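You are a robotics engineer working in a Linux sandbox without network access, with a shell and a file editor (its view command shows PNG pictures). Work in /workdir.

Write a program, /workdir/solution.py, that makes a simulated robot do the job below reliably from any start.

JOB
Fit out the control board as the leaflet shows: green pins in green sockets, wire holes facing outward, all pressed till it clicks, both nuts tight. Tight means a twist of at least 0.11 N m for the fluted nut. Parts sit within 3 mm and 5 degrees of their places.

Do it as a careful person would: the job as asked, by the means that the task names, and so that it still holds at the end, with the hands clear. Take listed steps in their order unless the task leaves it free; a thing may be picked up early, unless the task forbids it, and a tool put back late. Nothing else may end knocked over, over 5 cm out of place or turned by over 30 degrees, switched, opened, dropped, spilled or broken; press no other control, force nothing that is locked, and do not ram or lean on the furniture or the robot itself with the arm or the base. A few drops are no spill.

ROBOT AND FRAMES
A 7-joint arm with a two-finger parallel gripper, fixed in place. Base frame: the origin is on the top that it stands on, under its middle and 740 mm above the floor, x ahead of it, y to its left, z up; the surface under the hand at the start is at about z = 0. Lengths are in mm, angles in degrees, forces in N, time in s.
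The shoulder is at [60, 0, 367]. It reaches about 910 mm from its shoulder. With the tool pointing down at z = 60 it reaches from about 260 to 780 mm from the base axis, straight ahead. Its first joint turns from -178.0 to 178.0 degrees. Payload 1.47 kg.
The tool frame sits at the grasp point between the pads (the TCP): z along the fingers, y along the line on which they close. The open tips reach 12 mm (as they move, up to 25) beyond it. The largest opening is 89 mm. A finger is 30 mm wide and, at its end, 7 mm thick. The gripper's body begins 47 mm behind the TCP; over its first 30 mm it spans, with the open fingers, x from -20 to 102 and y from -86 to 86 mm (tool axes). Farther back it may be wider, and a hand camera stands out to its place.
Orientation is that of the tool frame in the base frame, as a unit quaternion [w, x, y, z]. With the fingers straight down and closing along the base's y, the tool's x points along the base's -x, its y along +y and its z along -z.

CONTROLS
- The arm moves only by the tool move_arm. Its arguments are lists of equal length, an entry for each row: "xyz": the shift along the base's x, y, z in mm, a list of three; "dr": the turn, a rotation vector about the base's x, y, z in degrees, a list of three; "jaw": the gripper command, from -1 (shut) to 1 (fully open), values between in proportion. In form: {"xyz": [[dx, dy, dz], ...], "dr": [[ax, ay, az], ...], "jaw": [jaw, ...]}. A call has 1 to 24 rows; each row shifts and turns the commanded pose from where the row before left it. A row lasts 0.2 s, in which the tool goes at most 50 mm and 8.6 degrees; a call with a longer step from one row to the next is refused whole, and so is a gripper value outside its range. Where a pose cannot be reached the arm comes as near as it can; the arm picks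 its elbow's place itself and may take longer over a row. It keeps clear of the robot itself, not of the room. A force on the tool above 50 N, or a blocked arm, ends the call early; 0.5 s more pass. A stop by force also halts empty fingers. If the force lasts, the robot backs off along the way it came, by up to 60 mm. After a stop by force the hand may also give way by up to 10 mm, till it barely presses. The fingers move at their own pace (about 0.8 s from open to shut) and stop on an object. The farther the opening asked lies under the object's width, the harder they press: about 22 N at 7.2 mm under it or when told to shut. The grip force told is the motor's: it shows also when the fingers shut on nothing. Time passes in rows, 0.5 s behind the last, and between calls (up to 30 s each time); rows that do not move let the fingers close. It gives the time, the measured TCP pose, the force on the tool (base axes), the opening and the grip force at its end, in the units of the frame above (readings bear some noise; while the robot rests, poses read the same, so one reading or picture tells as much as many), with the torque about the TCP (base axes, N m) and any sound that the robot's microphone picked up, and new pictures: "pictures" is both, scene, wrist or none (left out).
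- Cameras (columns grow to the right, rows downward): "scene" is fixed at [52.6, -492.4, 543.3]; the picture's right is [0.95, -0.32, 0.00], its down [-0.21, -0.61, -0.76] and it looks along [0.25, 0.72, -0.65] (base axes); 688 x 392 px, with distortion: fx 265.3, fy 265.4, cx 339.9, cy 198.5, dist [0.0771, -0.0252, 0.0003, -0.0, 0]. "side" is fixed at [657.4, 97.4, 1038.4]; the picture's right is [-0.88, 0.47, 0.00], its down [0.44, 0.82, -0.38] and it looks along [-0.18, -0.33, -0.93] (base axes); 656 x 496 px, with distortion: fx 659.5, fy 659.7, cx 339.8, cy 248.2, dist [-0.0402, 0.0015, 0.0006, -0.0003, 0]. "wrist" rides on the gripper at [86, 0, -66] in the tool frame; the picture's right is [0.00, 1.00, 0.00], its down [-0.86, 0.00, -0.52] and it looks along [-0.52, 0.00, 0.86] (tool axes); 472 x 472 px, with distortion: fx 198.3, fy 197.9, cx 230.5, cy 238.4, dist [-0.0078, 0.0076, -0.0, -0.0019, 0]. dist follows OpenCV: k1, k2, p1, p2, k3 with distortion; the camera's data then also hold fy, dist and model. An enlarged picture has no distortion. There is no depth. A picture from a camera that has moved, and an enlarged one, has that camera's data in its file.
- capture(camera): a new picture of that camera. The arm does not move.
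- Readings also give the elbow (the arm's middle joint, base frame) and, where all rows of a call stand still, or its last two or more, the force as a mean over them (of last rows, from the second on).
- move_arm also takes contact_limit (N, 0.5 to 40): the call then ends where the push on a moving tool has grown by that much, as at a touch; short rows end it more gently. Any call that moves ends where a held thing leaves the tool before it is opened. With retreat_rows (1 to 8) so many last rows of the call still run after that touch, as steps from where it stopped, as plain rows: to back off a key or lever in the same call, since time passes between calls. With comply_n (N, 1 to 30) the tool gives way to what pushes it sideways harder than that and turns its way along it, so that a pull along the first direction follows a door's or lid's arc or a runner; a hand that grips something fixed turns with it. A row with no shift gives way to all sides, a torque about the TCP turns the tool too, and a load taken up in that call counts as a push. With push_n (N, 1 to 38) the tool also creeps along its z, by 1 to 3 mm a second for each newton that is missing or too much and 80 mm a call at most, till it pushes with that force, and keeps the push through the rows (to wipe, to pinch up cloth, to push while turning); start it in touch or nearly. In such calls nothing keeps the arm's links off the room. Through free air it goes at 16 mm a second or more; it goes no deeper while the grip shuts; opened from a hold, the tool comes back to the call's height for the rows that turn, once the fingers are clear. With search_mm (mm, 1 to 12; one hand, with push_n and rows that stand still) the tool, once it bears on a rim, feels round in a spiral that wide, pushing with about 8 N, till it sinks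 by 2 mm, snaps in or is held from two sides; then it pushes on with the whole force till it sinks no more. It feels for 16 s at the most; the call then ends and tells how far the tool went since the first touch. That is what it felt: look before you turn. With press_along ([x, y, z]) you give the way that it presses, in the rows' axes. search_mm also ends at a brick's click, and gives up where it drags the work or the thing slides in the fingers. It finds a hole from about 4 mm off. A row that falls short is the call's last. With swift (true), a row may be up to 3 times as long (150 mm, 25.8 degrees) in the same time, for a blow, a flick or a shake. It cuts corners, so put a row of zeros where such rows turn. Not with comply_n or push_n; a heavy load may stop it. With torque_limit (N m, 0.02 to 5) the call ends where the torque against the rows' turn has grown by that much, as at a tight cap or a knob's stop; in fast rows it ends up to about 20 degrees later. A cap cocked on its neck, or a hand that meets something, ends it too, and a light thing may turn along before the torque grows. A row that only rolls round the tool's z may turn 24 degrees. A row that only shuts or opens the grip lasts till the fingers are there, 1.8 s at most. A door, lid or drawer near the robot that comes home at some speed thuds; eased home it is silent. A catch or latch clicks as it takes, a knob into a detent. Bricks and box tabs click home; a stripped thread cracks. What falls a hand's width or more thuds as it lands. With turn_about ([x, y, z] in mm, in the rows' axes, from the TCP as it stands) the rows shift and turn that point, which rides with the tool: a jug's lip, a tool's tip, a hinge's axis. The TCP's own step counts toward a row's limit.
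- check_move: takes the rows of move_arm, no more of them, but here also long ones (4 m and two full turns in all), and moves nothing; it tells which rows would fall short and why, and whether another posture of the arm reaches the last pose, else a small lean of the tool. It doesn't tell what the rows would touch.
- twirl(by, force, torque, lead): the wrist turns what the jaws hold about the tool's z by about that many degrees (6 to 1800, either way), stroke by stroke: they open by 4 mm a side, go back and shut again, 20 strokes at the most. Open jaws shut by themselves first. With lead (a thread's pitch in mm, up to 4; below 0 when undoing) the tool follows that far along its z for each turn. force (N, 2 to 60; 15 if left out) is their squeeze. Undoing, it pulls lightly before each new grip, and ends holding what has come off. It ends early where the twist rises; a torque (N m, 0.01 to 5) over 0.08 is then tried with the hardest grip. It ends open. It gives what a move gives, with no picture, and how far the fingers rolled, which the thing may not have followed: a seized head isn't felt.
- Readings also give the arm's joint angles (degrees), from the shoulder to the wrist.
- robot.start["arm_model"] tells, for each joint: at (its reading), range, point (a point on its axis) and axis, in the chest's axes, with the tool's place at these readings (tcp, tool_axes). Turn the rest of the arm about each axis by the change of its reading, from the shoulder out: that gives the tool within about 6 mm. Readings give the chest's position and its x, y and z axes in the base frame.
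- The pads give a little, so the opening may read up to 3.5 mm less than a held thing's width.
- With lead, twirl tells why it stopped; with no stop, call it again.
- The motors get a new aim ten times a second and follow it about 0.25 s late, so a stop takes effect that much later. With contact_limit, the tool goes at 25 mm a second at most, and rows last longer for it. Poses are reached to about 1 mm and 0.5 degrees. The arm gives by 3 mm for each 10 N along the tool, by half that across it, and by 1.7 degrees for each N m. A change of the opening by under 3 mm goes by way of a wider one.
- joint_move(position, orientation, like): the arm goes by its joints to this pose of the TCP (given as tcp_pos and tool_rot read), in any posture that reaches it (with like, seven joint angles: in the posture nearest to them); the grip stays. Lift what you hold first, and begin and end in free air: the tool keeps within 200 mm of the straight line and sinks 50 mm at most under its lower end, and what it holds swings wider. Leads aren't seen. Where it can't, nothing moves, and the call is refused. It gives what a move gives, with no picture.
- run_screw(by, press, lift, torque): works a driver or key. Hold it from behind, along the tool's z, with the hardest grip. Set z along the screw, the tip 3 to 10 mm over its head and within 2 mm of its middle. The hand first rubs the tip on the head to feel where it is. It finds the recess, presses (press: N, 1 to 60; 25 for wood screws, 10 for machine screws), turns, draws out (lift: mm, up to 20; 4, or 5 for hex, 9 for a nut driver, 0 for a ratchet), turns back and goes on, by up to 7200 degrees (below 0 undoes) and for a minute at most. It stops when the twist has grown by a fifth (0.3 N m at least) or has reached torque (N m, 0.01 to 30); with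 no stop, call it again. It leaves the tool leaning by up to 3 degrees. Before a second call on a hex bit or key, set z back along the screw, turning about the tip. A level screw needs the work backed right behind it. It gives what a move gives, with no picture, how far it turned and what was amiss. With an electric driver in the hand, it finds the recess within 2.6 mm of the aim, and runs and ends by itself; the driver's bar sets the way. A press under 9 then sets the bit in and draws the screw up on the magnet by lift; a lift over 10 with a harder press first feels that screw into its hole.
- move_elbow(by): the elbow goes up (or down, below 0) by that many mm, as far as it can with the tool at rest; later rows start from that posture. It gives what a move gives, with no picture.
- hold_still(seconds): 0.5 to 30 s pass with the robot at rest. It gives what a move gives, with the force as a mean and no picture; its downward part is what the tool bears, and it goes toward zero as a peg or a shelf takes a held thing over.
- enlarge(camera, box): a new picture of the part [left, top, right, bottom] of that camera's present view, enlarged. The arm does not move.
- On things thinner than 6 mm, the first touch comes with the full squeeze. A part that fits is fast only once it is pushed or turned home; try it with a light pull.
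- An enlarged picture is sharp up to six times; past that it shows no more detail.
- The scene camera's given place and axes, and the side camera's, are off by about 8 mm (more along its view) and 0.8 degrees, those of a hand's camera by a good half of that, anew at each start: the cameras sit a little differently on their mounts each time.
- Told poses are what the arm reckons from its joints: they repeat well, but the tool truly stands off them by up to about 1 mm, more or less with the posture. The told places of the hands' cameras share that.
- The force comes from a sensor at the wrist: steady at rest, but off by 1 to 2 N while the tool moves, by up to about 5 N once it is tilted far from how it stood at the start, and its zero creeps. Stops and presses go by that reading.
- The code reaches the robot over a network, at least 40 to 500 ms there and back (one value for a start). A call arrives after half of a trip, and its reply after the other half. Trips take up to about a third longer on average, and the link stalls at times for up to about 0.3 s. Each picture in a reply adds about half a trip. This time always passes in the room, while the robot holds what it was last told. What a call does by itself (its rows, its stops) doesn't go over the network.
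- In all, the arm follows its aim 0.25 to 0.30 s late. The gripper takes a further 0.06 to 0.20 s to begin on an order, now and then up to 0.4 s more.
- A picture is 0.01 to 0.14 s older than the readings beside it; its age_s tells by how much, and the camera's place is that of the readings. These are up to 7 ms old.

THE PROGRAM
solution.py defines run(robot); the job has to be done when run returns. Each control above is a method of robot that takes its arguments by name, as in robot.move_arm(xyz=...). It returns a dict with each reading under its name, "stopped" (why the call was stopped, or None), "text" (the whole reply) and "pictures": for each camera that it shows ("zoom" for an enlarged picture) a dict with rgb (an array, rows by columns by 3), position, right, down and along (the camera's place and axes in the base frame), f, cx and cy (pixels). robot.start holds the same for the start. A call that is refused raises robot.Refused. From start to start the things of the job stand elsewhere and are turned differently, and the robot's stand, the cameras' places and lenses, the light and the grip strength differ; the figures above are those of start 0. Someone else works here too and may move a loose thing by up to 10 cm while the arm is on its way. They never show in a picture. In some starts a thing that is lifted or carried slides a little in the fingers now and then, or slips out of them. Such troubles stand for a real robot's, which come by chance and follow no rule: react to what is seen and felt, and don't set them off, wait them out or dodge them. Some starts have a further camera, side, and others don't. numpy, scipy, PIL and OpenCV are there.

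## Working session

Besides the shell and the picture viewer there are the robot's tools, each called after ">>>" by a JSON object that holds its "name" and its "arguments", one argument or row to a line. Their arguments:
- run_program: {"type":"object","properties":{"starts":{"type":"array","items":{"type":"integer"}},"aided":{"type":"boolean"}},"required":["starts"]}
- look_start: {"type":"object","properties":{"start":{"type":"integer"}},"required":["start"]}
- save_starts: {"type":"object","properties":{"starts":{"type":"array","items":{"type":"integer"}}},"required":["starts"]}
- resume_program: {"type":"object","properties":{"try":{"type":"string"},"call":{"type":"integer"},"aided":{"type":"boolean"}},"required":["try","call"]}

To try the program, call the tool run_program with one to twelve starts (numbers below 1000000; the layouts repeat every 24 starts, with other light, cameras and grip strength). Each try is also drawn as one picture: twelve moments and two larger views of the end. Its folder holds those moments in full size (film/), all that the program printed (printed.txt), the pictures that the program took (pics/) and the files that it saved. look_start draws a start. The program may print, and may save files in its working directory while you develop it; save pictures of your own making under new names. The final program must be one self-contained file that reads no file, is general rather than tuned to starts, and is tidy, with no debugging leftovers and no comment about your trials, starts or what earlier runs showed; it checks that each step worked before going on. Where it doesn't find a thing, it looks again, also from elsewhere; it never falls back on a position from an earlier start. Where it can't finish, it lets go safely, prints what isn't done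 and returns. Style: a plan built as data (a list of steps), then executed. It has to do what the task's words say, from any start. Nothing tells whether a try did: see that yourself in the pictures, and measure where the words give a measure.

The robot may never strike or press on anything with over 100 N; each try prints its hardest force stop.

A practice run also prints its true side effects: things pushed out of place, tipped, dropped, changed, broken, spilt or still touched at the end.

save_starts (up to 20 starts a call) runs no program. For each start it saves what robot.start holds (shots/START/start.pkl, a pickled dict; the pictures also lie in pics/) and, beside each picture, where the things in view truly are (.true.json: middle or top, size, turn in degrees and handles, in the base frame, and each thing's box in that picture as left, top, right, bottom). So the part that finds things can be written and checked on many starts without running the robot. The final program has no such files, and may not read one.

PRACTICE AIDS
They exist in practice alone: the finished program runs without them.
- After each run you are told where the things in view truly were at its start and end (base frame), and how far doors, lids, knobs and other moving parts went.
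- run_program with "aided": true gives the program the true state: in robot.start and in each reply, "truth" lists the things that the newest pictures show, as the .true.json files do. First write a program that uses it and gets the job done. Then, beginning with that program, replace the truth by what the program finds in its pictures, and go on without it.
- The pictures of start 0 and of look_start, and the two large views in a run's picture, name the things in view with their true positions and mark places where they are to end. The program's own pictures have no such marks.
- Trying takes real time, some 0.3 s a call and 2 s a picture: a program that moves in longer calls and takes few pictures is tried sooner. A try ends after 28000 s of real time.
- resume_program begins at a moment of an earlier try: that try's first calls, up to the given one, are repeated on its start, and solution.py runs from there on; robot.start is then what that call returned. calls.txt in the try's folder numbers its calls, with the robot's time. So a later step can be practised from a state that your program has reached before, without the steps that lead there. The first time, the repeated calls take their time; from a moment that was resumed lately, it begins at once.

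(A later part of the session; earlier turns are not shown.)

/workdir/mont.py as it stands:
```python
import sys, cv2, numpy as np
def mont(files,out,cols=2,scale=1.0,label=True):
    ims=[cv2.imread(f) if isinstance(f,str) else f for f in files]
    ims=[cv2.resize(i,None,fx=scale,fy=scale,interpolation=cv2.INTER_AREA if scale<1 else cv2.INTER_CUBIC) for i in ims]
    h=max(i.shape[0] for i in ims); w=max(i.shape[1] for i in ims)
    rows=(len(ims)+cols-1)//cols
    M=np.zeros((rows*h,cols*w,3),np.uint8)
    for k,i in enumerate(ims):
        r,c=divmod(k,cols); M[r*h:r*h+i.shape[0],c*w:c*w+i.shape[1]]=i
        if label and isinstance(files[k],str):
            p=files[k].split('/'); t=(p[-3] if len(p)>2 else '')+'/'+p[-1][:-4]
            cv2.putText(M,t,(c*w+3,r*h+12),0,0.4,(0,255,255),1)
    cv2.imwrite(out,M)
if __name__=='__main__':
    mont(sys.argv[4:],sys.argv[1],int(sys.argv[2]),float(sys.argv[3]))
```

>>> {"name": "run_program", "arguments": {
  "starts": [18,19,20,21,22,23]
}}

```text
start 18: the program ran to its end; ended at 1722 s after 927 calls; force stops 0; side effects: none; picture: runs/035_start18/film.png
truly, at the start (base frame, mm): control board middle [386.0, -317.0, 31.0], turned 178.0 degrees; tall spacer middle [663.0, -118.0, 16.0], turned -42.0 degrees; tall spacer middle [575.0, -173.0, 16.0], turned -99.0 degrees; fan bracket middle [237.0, -343.0, 7.0], turned -88.0 degrees; axis driver middle [739.0, -296.0, 11.0], turned 138.0 degrees; axis driver middle [620.0, -284.0, 11.0], turned 164.0 degrees; axis driver middle [580.0, -384.0, 11.0], turned 171.0 degrees; extruder driver middle [319.0, -171.0, 11.0], turned 59.0 degrees; extruder driver middle [532.0, -400.0, 11.0], turned -74.0 degrees; radio module middle [621.0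, -351.0, 7.0], turned -166.0 degrees; terminal block middle [266.0, -23.0, 12.0], turned -171.0 degrees; terminal block middle [327.0, -85.0, 12.0], turned -133.0 degrees; terminal block middle [381.0, -168.0, 12.0], turned 103.0 degrees; flat fuse middle [186.0, -184.0, 10.0], turned 163.0 degrees; flat fuse middle [156.0, -273.0, 3.0], turned -108.0 degrees; fluted nut middle [433.0, -137.0, 6.0], turned 116.0 degrees
truly, at the end (base frame, mm): control board middle [384.0, -316.0, 31.0], turned 178.0 degrees; tall spacer middle [305.0, -304.0, 32.0], turned -126.0 degrees; tall spacer middle [464.0, -309.0, 32.0], turned -93.0 degrees; fan bracket middle [385.0, -307.0, 54.0], turned -2.0 degrees; axis driver middle [385.0, -306.0, 29.0], turned 178.0 degrees; axis driver middle [439.0, -308.0, 29.0], turned 178.0 degrees; axis driver middle [412.0, -307.0, 29.0], turned 178.0 degrees; extruder driver middle [331.0, -304.0, 29.0], turned 178.0 degrees; extruder driver middle [358.0, -305.0, 29.0], turned 178.0 degrees; radio module middle [317.0, -253.0, 26.0], turned 178.0 degrees; terminal block middle [431.0, -257.0, 28.0], turned 178.0 degrees; terminal block middle [461.0, -258.0, 28.0], turned 178.0 degrees; terminal block middle [401.0, -256.0, 28.0], turned 178.0 degrees; flat fuse middle [371.0, -255.0, 28.0], turned -2.0 degrees; flat fuse middle [347.0, -254.0, 28.0], turned -2.0 degrees; fluted nut middle [465.0, -309.0, 61.0], turned 56.0 degrees
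fuse in 15A: the blue fuse could not be gripped where it lay
The board is fitted out.

start 19: the program ran to its end; ended at 1494 s after 901 calls; force stops 0; side effects: none; picture: runs/035_start19/film.png
truly, at the start (base frame, mm): control board middle [465.0, -314.0, 31.0], turned -180.0 degrees; tall spacer middle [351.0, -433.0, 16.0], turned 152.0 degrees; tall spacer middle [796.0, -324.0, 16.0], turned 124.0 degrees; fan bracket middle [293.0, -347.0, 7.0], turned -96.0 degrees; axis driver middle [696.0, -302.0, 11.0], turned -20.0 degrees; axis driver middle [468.0, -154.0, 11.0], turned 112.0 degrees; axis driver middle [756.0, -238.0, 11.0], turned 158.0 degrees; extruder driver middle [597.0, -212.0, 11.0], turned 164.0 degrees; extruder driver middle [393.0, -435.0, 11.0], turned -176.0 degrees; radio module middle [572.0, -149.0, 7.0], turned -102.0 degrees; terminal block middle [125.0, -298.0, 12.0], turned -167.0 degrees; terminal block middle [233.0, -21.0, 12.0], turned 16.0 degrees; terminal block middle [387.0, -191.0, 12.0], turned 138.0 degrees; flat fuse middle [380.0, -132.0, 3.0], turned 10.0 degrees; flat fuse middle [192.0, -327.0, 3.0], turned 174.0 degrees; fluted nut middle [332.0, -86.0, 6.0], turned 19.0 degrees
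truly, at the end (base frame, mm): control board middle [464.0, -313.0, 31.0], turned -179.0 degrees; tall spacer middle [544.0, -302.0, 32.0], turned -108.0 degrees; tall spacer middle [384.0, -304.0, 32.0], turned 131.0 degrees; fan bracket middle [465.0, -303.0, 54.0], turned 1.0 degrees; axis driver middle [491.0, -302.0, 29.0], turned -179.0 degrees; axis driver middle [518.0, -302.0, 29.0], turned -179.0 degrees; axis driver middle [464.0, -303.0, 29.0], turned -179.0 degrees; extruder driver middle [410.0, -303.0, 29.0], turned -180.0 degrees; extruder driver middle [437.0, -303.0, 29.0], turned -179.0 degrees; radio module middle [394.0, -253.0, 25.0], turned -179.0 degrees; terminal block middle [538.0, -251.0, 28.0], turned -179.0 degrees; terminal block middle [508.0, -251.0, 28.0], turned -179.0 degrees; terminal block middle [478.0, -252.0, 28.0], turned -179.0 degrees; flat fuse middle [448.0, -252.0, 28.0], turned 1.0 degrees; flat fuse middle [424.0, -253.0, 28.0], turned 1.0 degrees; fluted nut middle [384.0, -304.0, 61.0], turned -39.0 degrees
driver in Z: the axis driver is not where it was expected
The board is fitted out.

start 20: the program ran to its end; ended at 1989 s after 1162 calls; force stops 0; side effects: none; picture: runs/035_start20/film.png
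truly, at the start (base frame, mm): control board middle [395.0, -260.0, 31.0], turned 177.0 degrees; tall spacer middle [456.0, -130.0, 16.0], turned 75.0 degrees; tall spacer middle [563.0, -266.0, 16.0], turned -58.0 degrees; fan bracket middle [243.0, -290.0, 7.0], turned -88.0 degrees; axis driver middle [519.0, -136.0, 11.0], turned -168.0 degrees; axis driver middle [574.0, -338.0, 11.0], turned 77.0 degrees; axis driver middle [529.0, -32.0, 11.0], turned 108.0 degrees; extruder driver middle [519.0, -381.0, 11.0], turned -74.0 degrees; extruder driver middle [308.0, -71.0, 11.0], turned 78.0 degrees; radio module middle [575.0, -142.0, 7.0], turned 36.0 degrees; terminal block middle [419.0, -128.0, 12.0], turned 73.0 degrees; terminal block middle [442.0, -47.0, 12.0], turned 126.0 degrees; terminal block middle [365.0, -141.0, 12.0], turned -170.0 degrees; flat fuse middle [183.0, -214.0, 3.0], turned 168.0 degrees; flat fuse middle [265.0, -103.0, 3.0], turned 48.0 degrees; fluted nut middle [224.0, -84.0, 6.0], turned 87.0 degrees
truly, at the end (base frame, mm): control board middle [395.0, -260.0, 31.0], turned 177.0 degrees; tall spacer middle [315.0, -245.0, 32.0], turned 98.0 degrees; tall spacer middle [476.0, -254.0, 32.0], turned -35.0 degrees; fan bracket middle [396.0, -250.0, 54.0], turned -3.0 degrees; axis driver middle [449.0, -253.0, 29.0], turned 177.0 degrees; axis driver middle [395.0, -250.0, 29.0], turned 177.0 degrees; axis driver middle [422.0, -251.0, 29.0], turned 177.0 degrees; extruder driver middle [368.0, -248.0, 29.0], turned 177.0 degrees; extruder driver middle [341.0, -247.0, 29.0], turned 177.0 degrees; radio module middle [328.0, -195.0, 25.0], turned 177.0 degrees; terminal block middle [442.0, -201.0, 28.0], turned 177.0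 degrees; terminal block middle [472.0, -203.0, 28.0], turned 177.0 degrees; terminal block middle [412.0, -199.0, 28.0], turned 177.0 degrees; flat fuse middle [382.0, -198.0, 28.0], turned -3.0 degrees; flat fuse middle [358.0, -197.0, 28.0], turned -3.0 degrees; fluted nut middle [475.0, -254.0, 61.0], turned -126.0 degrees
driver in Y: the axis driver is not where it was expected
driver in E1: the extruder driver did not come up with the hand
first nut: the arm did not get there: the held thing left the tool; the commanded pose is now the measured one
first nut: the fluted nut is not where it was expected
first nut: the part has slid too far in the fingers
second nut: the arm did not get there: the held thing left the tool; the commanded pose is now the measured one
The board is fitted out.

start 21: the program ran to its end; ended at 1621 s after 1053 calls; force stops 0; side effects: none; picture: runs/035_start21/film.png
truly, at the start (base frame, mm): control board middle [517.0, 107.0, 31.0], turned -130.0 degrees; tall spacer middle [563.0, 318.0, 16.0], turned -33.0 degrees; tall spacer middle [535.0, 392.0, 16.0], turned -47.0 degrees; fan bracket middle [410.0, -7.0, 7.0], turned -47.0 degrees; axis driver middle [828.0, 246.0, 11.0], turned -172.0 degrees; axis driver middle [360.0, 182.0, 11.0], turned 3.0 degrees; axis driver middle [720.0, 313.0, 11.0], turned -132.0 degrees; extruder driver middle [287.0, 145.0, 11.0], turned 62.0 degrees; extruder driver middle [628.0, 386.0, 11.0], turned -88.0 degrees; radio module middle [661.0, 181.0, 7.0], turned 9.0 degrees; terminal block middle [358.0, 314.0, 12.0], turned -47.0 degrees; terminal block middle [287.0, 208.0, 12.0], turned 142.0 degrees; terminal block middle [234.0, 191.0, 12.0], turned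 1.0 degrees; flat fuse middle [221.0, 122.0, 3.0], turned 106.0 degrees; flat fuse middle [356.0, -57.0, 3.0], turned -134.0 degrees; fluted nut middle [295.0, -55.0, 6.0], turned -176.0 degrees
truly, at the end (base frame, mm): control board middle [515.0, 107.0, 31.0], turned -130.0 degrees; tall spacer middle [559.0, 175.0, 32.0], turned -10.0 degrees; tall spacer middle [456.0, 52.0, 32.0], turned -49.0 degrees; fan bracket middle [508.0, 114.0, 54.0], turned 50.0 degrees; axis driver middle [508.0, 113.0, 29.0], turned -130.0 degrees; axis driver middle [542.0, 155.0, 29.0], turned -130.0 degrees; axis driver middle [525.0, 134.0, 29.0], turned -130.0 degrees; extruder driver middle [473.0, 72.0, 29.0], turned -129.0 degrees; extruder driver middle [491.0, 93.0, 29.0], turned -130.0 degrees; radio module middle [424.0, 92.0, 25.0], turned -130.0 degrees; terminal block middle [516.0, 203.0, 28.0], turned -129.0 degrees; terminal block middle [497.0, 180.0, 28.0], turned -130.0 degrees; terminal block middle [478.0, 157.0, 28.0], turned -130.0 degrees; flat fuse middle [459.0, 134.0, 28.0], turned 50.0 degrees; flat fuse middle [443.0, 115.0, 28.0], turned 50.0 degrees; fluted nut middle [457.0, 52.0, 61.0], turned -167.0 degrees
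driver in Y: the part does not sit home
terminal block in HOT: the orange terminal block is not where it was expected
The board is fitted out.

start 22: the program ran to its end; ended at 1879 s after 957 calls; force stops 0; side effects: none; picture: runs/035_start22/film.png
truly, at the start (base frame, mm): control board middle [445.0, -317.0, 31.0], turned -179.0 degrees; tall spacer middle [748.0, -185.0, 16.0], turned -177.0 degrees; tall spacer middle [572.0, -397.0, 16.0], turned 95.0 degrees; fan bracket middle [217.0, -361.0, 7.0], turned 2.0 degrees; axis driver middle [682.0, -351.0, 11.0], turned 11.0 degrees; axis driver middle [615.0, -158.0, 11.0], turned -15.0 degrees; axis driver middle [639.0, -402.0, 11.0], turned -18.0 degrees; extruder driver middle [681.0, -76.0, 11.0], turned -11.0 degrees; extruder driver middle [591.0, -344.0, 11.0], turned -178.0 degrees; radio module middle [779.0, -289.0, 7.0], turned 31.0 degrees; terminal block middle [578.0, -211.0, 12.0], turned 50.0 degrees; terminal block middle [176.0, -271.0, 12.0], turned 112.0 degrees; terminal block middle [265.0, -263.0, 12.0], turned 52.0 degrees; flat fuse middle [383.0, -150.0, 3.0], turned -25.0 degrees; flat fuse middle [475.0, -181.0, 3.0], turned 70.0 degrees; fluted nut middle [221.0, -275.0, 6.0], turned 147.0 degrees
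truly, at the end (base frame, mm): control board middle [444.0, -315.0, 31.0], turned -179.0 degrees; tall spacer middle [363.0, -307.0, 32.0], turned 100.0 degrees; tall spacer middle [524.0, -304.0, 32.0], turned 125.0 degrees; fan bracket middle [444.0, -305.0, 54.0], turned 1.0 degrees; axis driver middle [443.0, -305.0, 29.0], turned -179.0 degrees; axis driver middle [497.0, -305.0, 29.0], turned -179.0 degrees; axis driver middle [470.0, -305.0, 29.0], turned -179.0 degrees; extruder driver middle [417.0, -306.0, 29.0], turned -179.0 degrees; extruder driver middle [390.0, -306.0, 29.0], turned -179.0 degrees; radio module middle [373.0, -256.0, 26.0], turned -179.0 degrees; terminal block middle [517.0, -253.0, 28.0], turned -180.0 degrees; terminal block middle [487.0, -254.0, 28.0], turned -180.0 degrees; terminal block middle [457.0, -254.0, 28.0], turned -179.0 degrees; flat fuse middle [427.0, -255.0, 28.0], turned 1.0 degrees; flat fuse middle [403.0, -256.0, 28.0], turned 1.0 degrees; fluted nut middle [523.0, -304.0, 61.0], turned 125.0 degrees
fuse in 15A: the arm did not get there: the held thing left the tool; the commanded pose is now the measured one
The board is fitted out.

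start 23: the program ran to its end; ended at 1562 s after 943 calls; force stops 0; side effects: none; picture: runs/035_start23/film.png
truly, at the start (base frame, mm): control board middle [499.0, 51.0, 31.0], turned -135.0 degrees; tall spacer middle [545.0, 250.0, 16.0], turned 165.0 degrees; tall spacer middle [671.0, 179.0, 16.0], turned -158.0 degrees; fan bracket middle [410.0, -78.0, 7.0], turned -47.0 degrees; axis driver middle [529.0, -89.0, 11.0], turned -46.0 degrees; axis driver middle [655.0, 94.0, 11.0], turned -54.0 degrees; axis driver middle [588.0, 210.0, 11.0], turned 150.0 degrees; extruder driver middle [532.0, 209.0, 11.0], turned 6.0 degrees; extruder driver middle [761.0, 315.0, 11.0], turned -16.0 degrees; radio module middle [426.0, 252.0, 7.0], turned -97.0 degrees; terminal block middle [229.0, 101.0, 12.0], turned 57.0 degrees; terminal block middle [346.0, -114.0, 12.0], turned 44.0 degrees; terminal block middle [302.0, 118.0, 12.0], turned 44.0 degrees; flat fuse middle [275.0, -93.0, 3.0], turned 29.0 degrees; flat fuse middle [276.0, -187.0, 3.0], turned -117.0 degrees; fluted nut middle [243.0, -154.0, 6.0], turned -146.0 degrees
truly, at the end (base frame, mm): control board middle [499.0, 51.0, 31.0], turned -135.0 degrees; tall spacer middle [548.0, 115.0, 32.0], turned -170.0 degrees; tall spacer middle [436.0, 1.0, 32.0], turned 154.0 degrees; fan bracket middle [492.0, 58.0, 54.0], turned 46.0 degrees; axis driver middle [529.0, 96.0, 29.0], turned -135.0 degrees; axis driver middle [491.0, 58.0, 29.0], turned -134.0 degrees; axis driver middle [510.0, 77.0, 29.0], turned -134.0 degrees; extruder driver middle [473.0, 38.0, 29.0], turned -135.0 degrees; extruder driver middle [454.0, 19.0, 29.0], turned -134.0 degrees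; radio module middle [406.0, 43.0, 25.0], turned -135.0 degrees; terminal block middle [486.0, 125.0, 28.0], turned -135.0 degrees; terminal block middle [507.0, 146.0, 28.0], turned -134.0 degrees; terminal block middle [465.0, 103.0, 28.0], turned -134.0 degrees; flat fuse middle [444.0, 82.0, 28.0], turned 45.0 degrees; flat fuse middle [427.0, 65.0, 28.0], turned 45.0 degrees; fluted nut middle [435.0, 1.0, 61.0], turned -92.0 degrees
terminal block in IN: the green terminal block is not where it was expected
second nut: the hand was stopped: stopped in row 7: the force on the tool changed by as much as was asked; the commanded pose now lies on the row's line, as far along as the tool got
The board is fitted out.
```

```bash
cd /workdir; ls runs/035_start18 runs/035_start18/film; python3 -c "
import cv2; print(cv2.imread('runs/035_start18/film.png').shape)"; for s in 18 19 20 21 22 23; do echo == $s; grep -n twirl runs/035_start$s/calls.txt | cut -c1-260; done; head -5 runs/035_start18/calls.txt
```

```text
runs/035_start18:
calls.txt
film
film.png
pics
printed.txt
solution.py

runs/035_start18/film:
00_0s.png
01_47s.png
02_99s.png
03_143s.png
04_226s.png
05_358s.png
06_555s.png
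07_752s.png
08_928s.png
09_1085s.png
10_1347s.png
11_1722s.png
(1000, 1280, 3)
== 18
795:795 1347.2 s twirl
806:806 1428.2 s twirl
847:847 1558.9 s twirl
859:859 1641.1 s twirl
== 19
767:767 1132.4 s twirl
778:778 1211.5 s twirl
821:821 1342.0 s twirl
832:832 1421.4 s twirl
== 20
949:949 1479.5 s twirl
960:960 1559.3 s twirl
1083:1083 1836.2 s twirl
1097:1097 1920.1 s twirl
== 21
884:884 1225.3 s twirl
896:896 1305.1 s twirl
967:967 1476.5 s twirl
979:979 1555.8 s twirl
== 22
802:802 1441.2 s twirl
814:814 1525.1 s twirl
879:879 1702.2 s twirl
891:891 1786.4 s twirl
== 23
774:774 1140.8 s twirl
785:785 1220.9 s twirl
865:865 1408.0 s twirl
878:878 1488.8 s twirl
1 1.9 s move_arm
2 5.6 s joint_move
3 6.6 s move_arm
4 6.8 s enlarge
5 8.0 s joint_move
```

View /workdir/runs/035_start20/film.png

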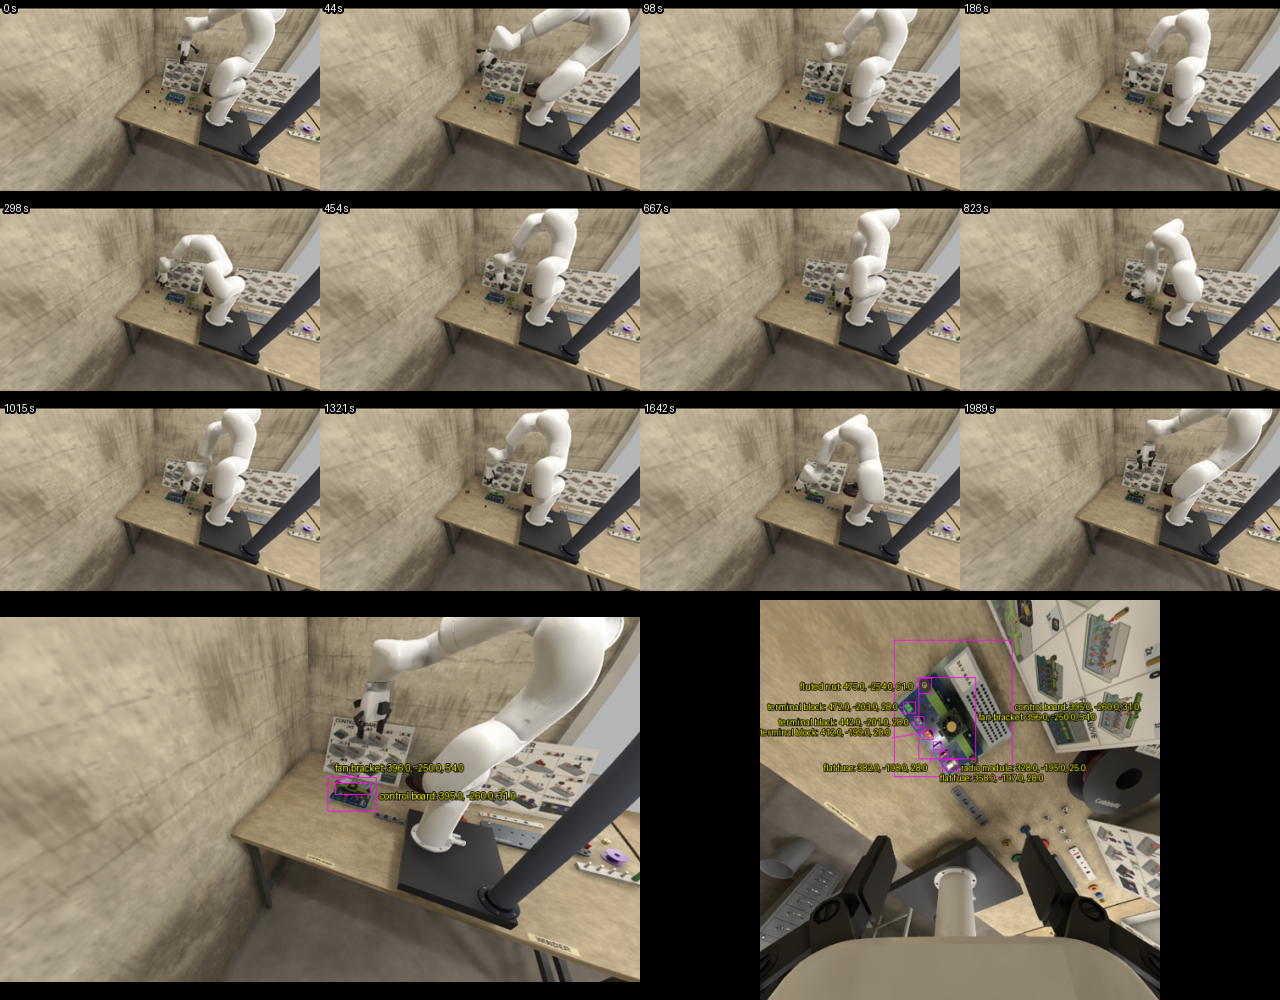

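```bash
cd /workdir && cat > t_end.py <<'EOF'
import sys,glob,re,cv2,numpy as np
from mont import mont
files=[]
for run in sys.argv[1:]:
    calls=[l.split() for l in open(f'runs/{run}/calls.txt')]
    tw=[int(c[0]) for c in calls if c[-1]=='twirl']
    z=sorted(glob.glob(f'runs/{run}/pics/*_zoom.png'),key=lambda f:int(re.findall(r'(\d+)_zoom',f)[0]))
    n=[int(re.findall(r'(\d+)_zoom',f)[0]) for f in z]
    print(run,len(z),n[-14:],tw,len(calls))
    files+=z[-4:]
mont(files,'m.jpg',4,0.6)
EOF
python3 t_end.py 035_start{18,19,20,21,22,23}
```

```text
035_start18 313 [965, 966, 970, 971, 972, 976, 977, 978, 982, 983, 984, 988, 989, 990] [795, 806, 847, 859] 921
035_start19 303 [936, 937, 941, 942, 943, 947, 948, 949, 953, 954, 955, 959, 960, 961] [767, 778, 821, 832] 897
035_start20 363 [1204, 1205, 1209, 1210, 1211, 1215, 1216, 1217, 1221, 1222, 1223, 1227, 1228, 1229] [949, 960, 1083, 1097] 1159
035_start21 350 [1090, 1091, 1095, 1096, 1097, 1101, 1102, 1103, 1107, 1108, 1109, 1113, 1114, 1115] [884, 896, 967, 979] 1045
035_start22 310 [997, 998, 1002, 1003, 1004, 1008, 1009, 1010, 1014, 1015, 1016, 1020, 1021, 1022] [802, 814, 879, 891] 955
035_start23 326 [978, 979, 983, 984, 985, 989, 990, 991, 995, 996, 997, 1001, 1002, 1003] [774, 785, 865, 878] 940
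```

View /workdir/m.jpg

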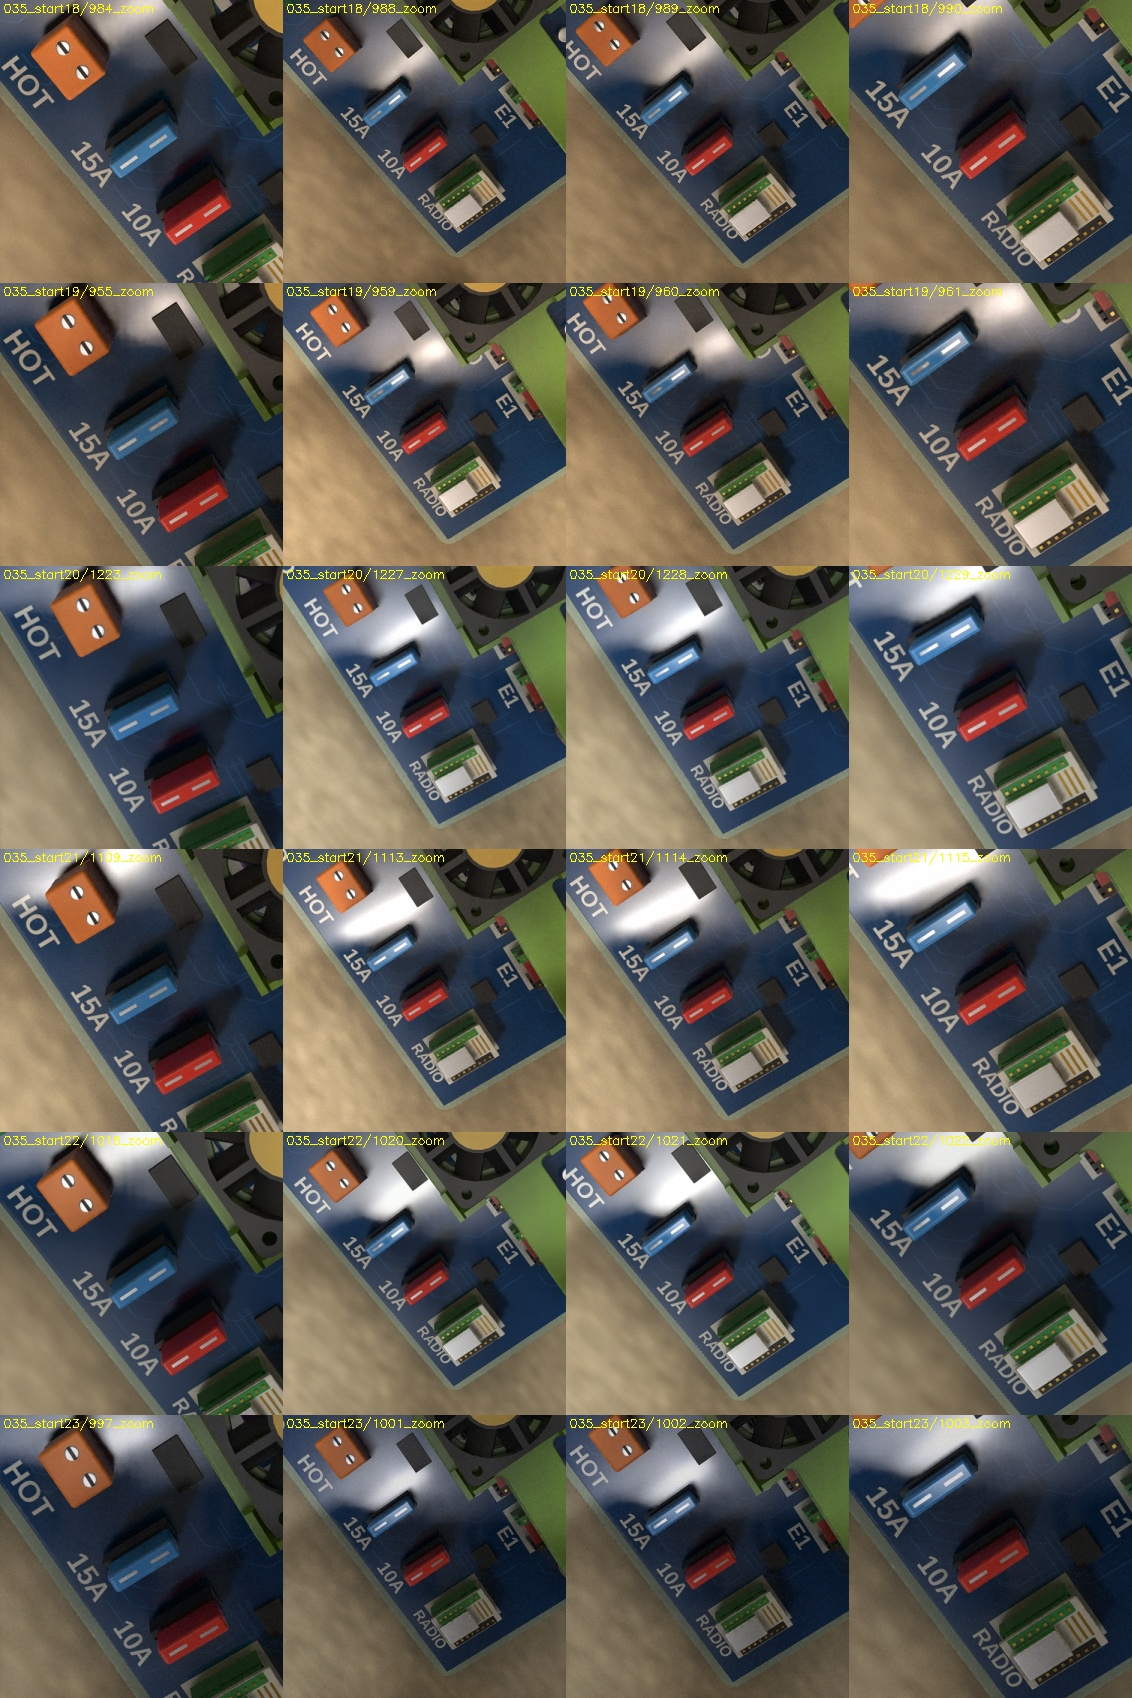

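```bash
cd /workdir && cat > t_end.py <<'EOF'
import sys,glob,re,cv2,numpy as np
from mont import mont
files=[]
for run in sys.argv[1:]:
    calls=[l.split() for l in open(f'runs/{run}/calls.txt')]
    z=sorted(glob.glob(f'runs/{run}/pics/*_zoom.png'),key=lambda f:int(re.findall(r'(\d+)_zoom',f)[0]))
    en=[k for k,c in enumerate(calls) if c[-1]=='enlarge']
    tw=[k for k,c in enumerate(calls) if c[-1]=='twirl']
    last=[t for t,u in zip(tw,tw[1:]+[1e9]) if u-t>25]
    pick=[]
    for t in last[-2:]:
        j=next(i for i,k in enumerate(en) if k>t); pick.append(z[j+1])
    print(run,len(z),len(en),last)
    files+=pick+[z[-16],z[-15]]
mont(files,'m.jpg',4,0.6)
EOF
python3 t_end.py 035_start{18,19,20,21,22,23}
```

```text
035_start18 313 313 [805, 858]
035_start19 303 303 [777, 831]
035_start20 363 363 [959, 1096]
035_start21 350 350 [895, 978]
035_start22 310 310 [813, 890]
035_start23 326 326 [784, 877]
```

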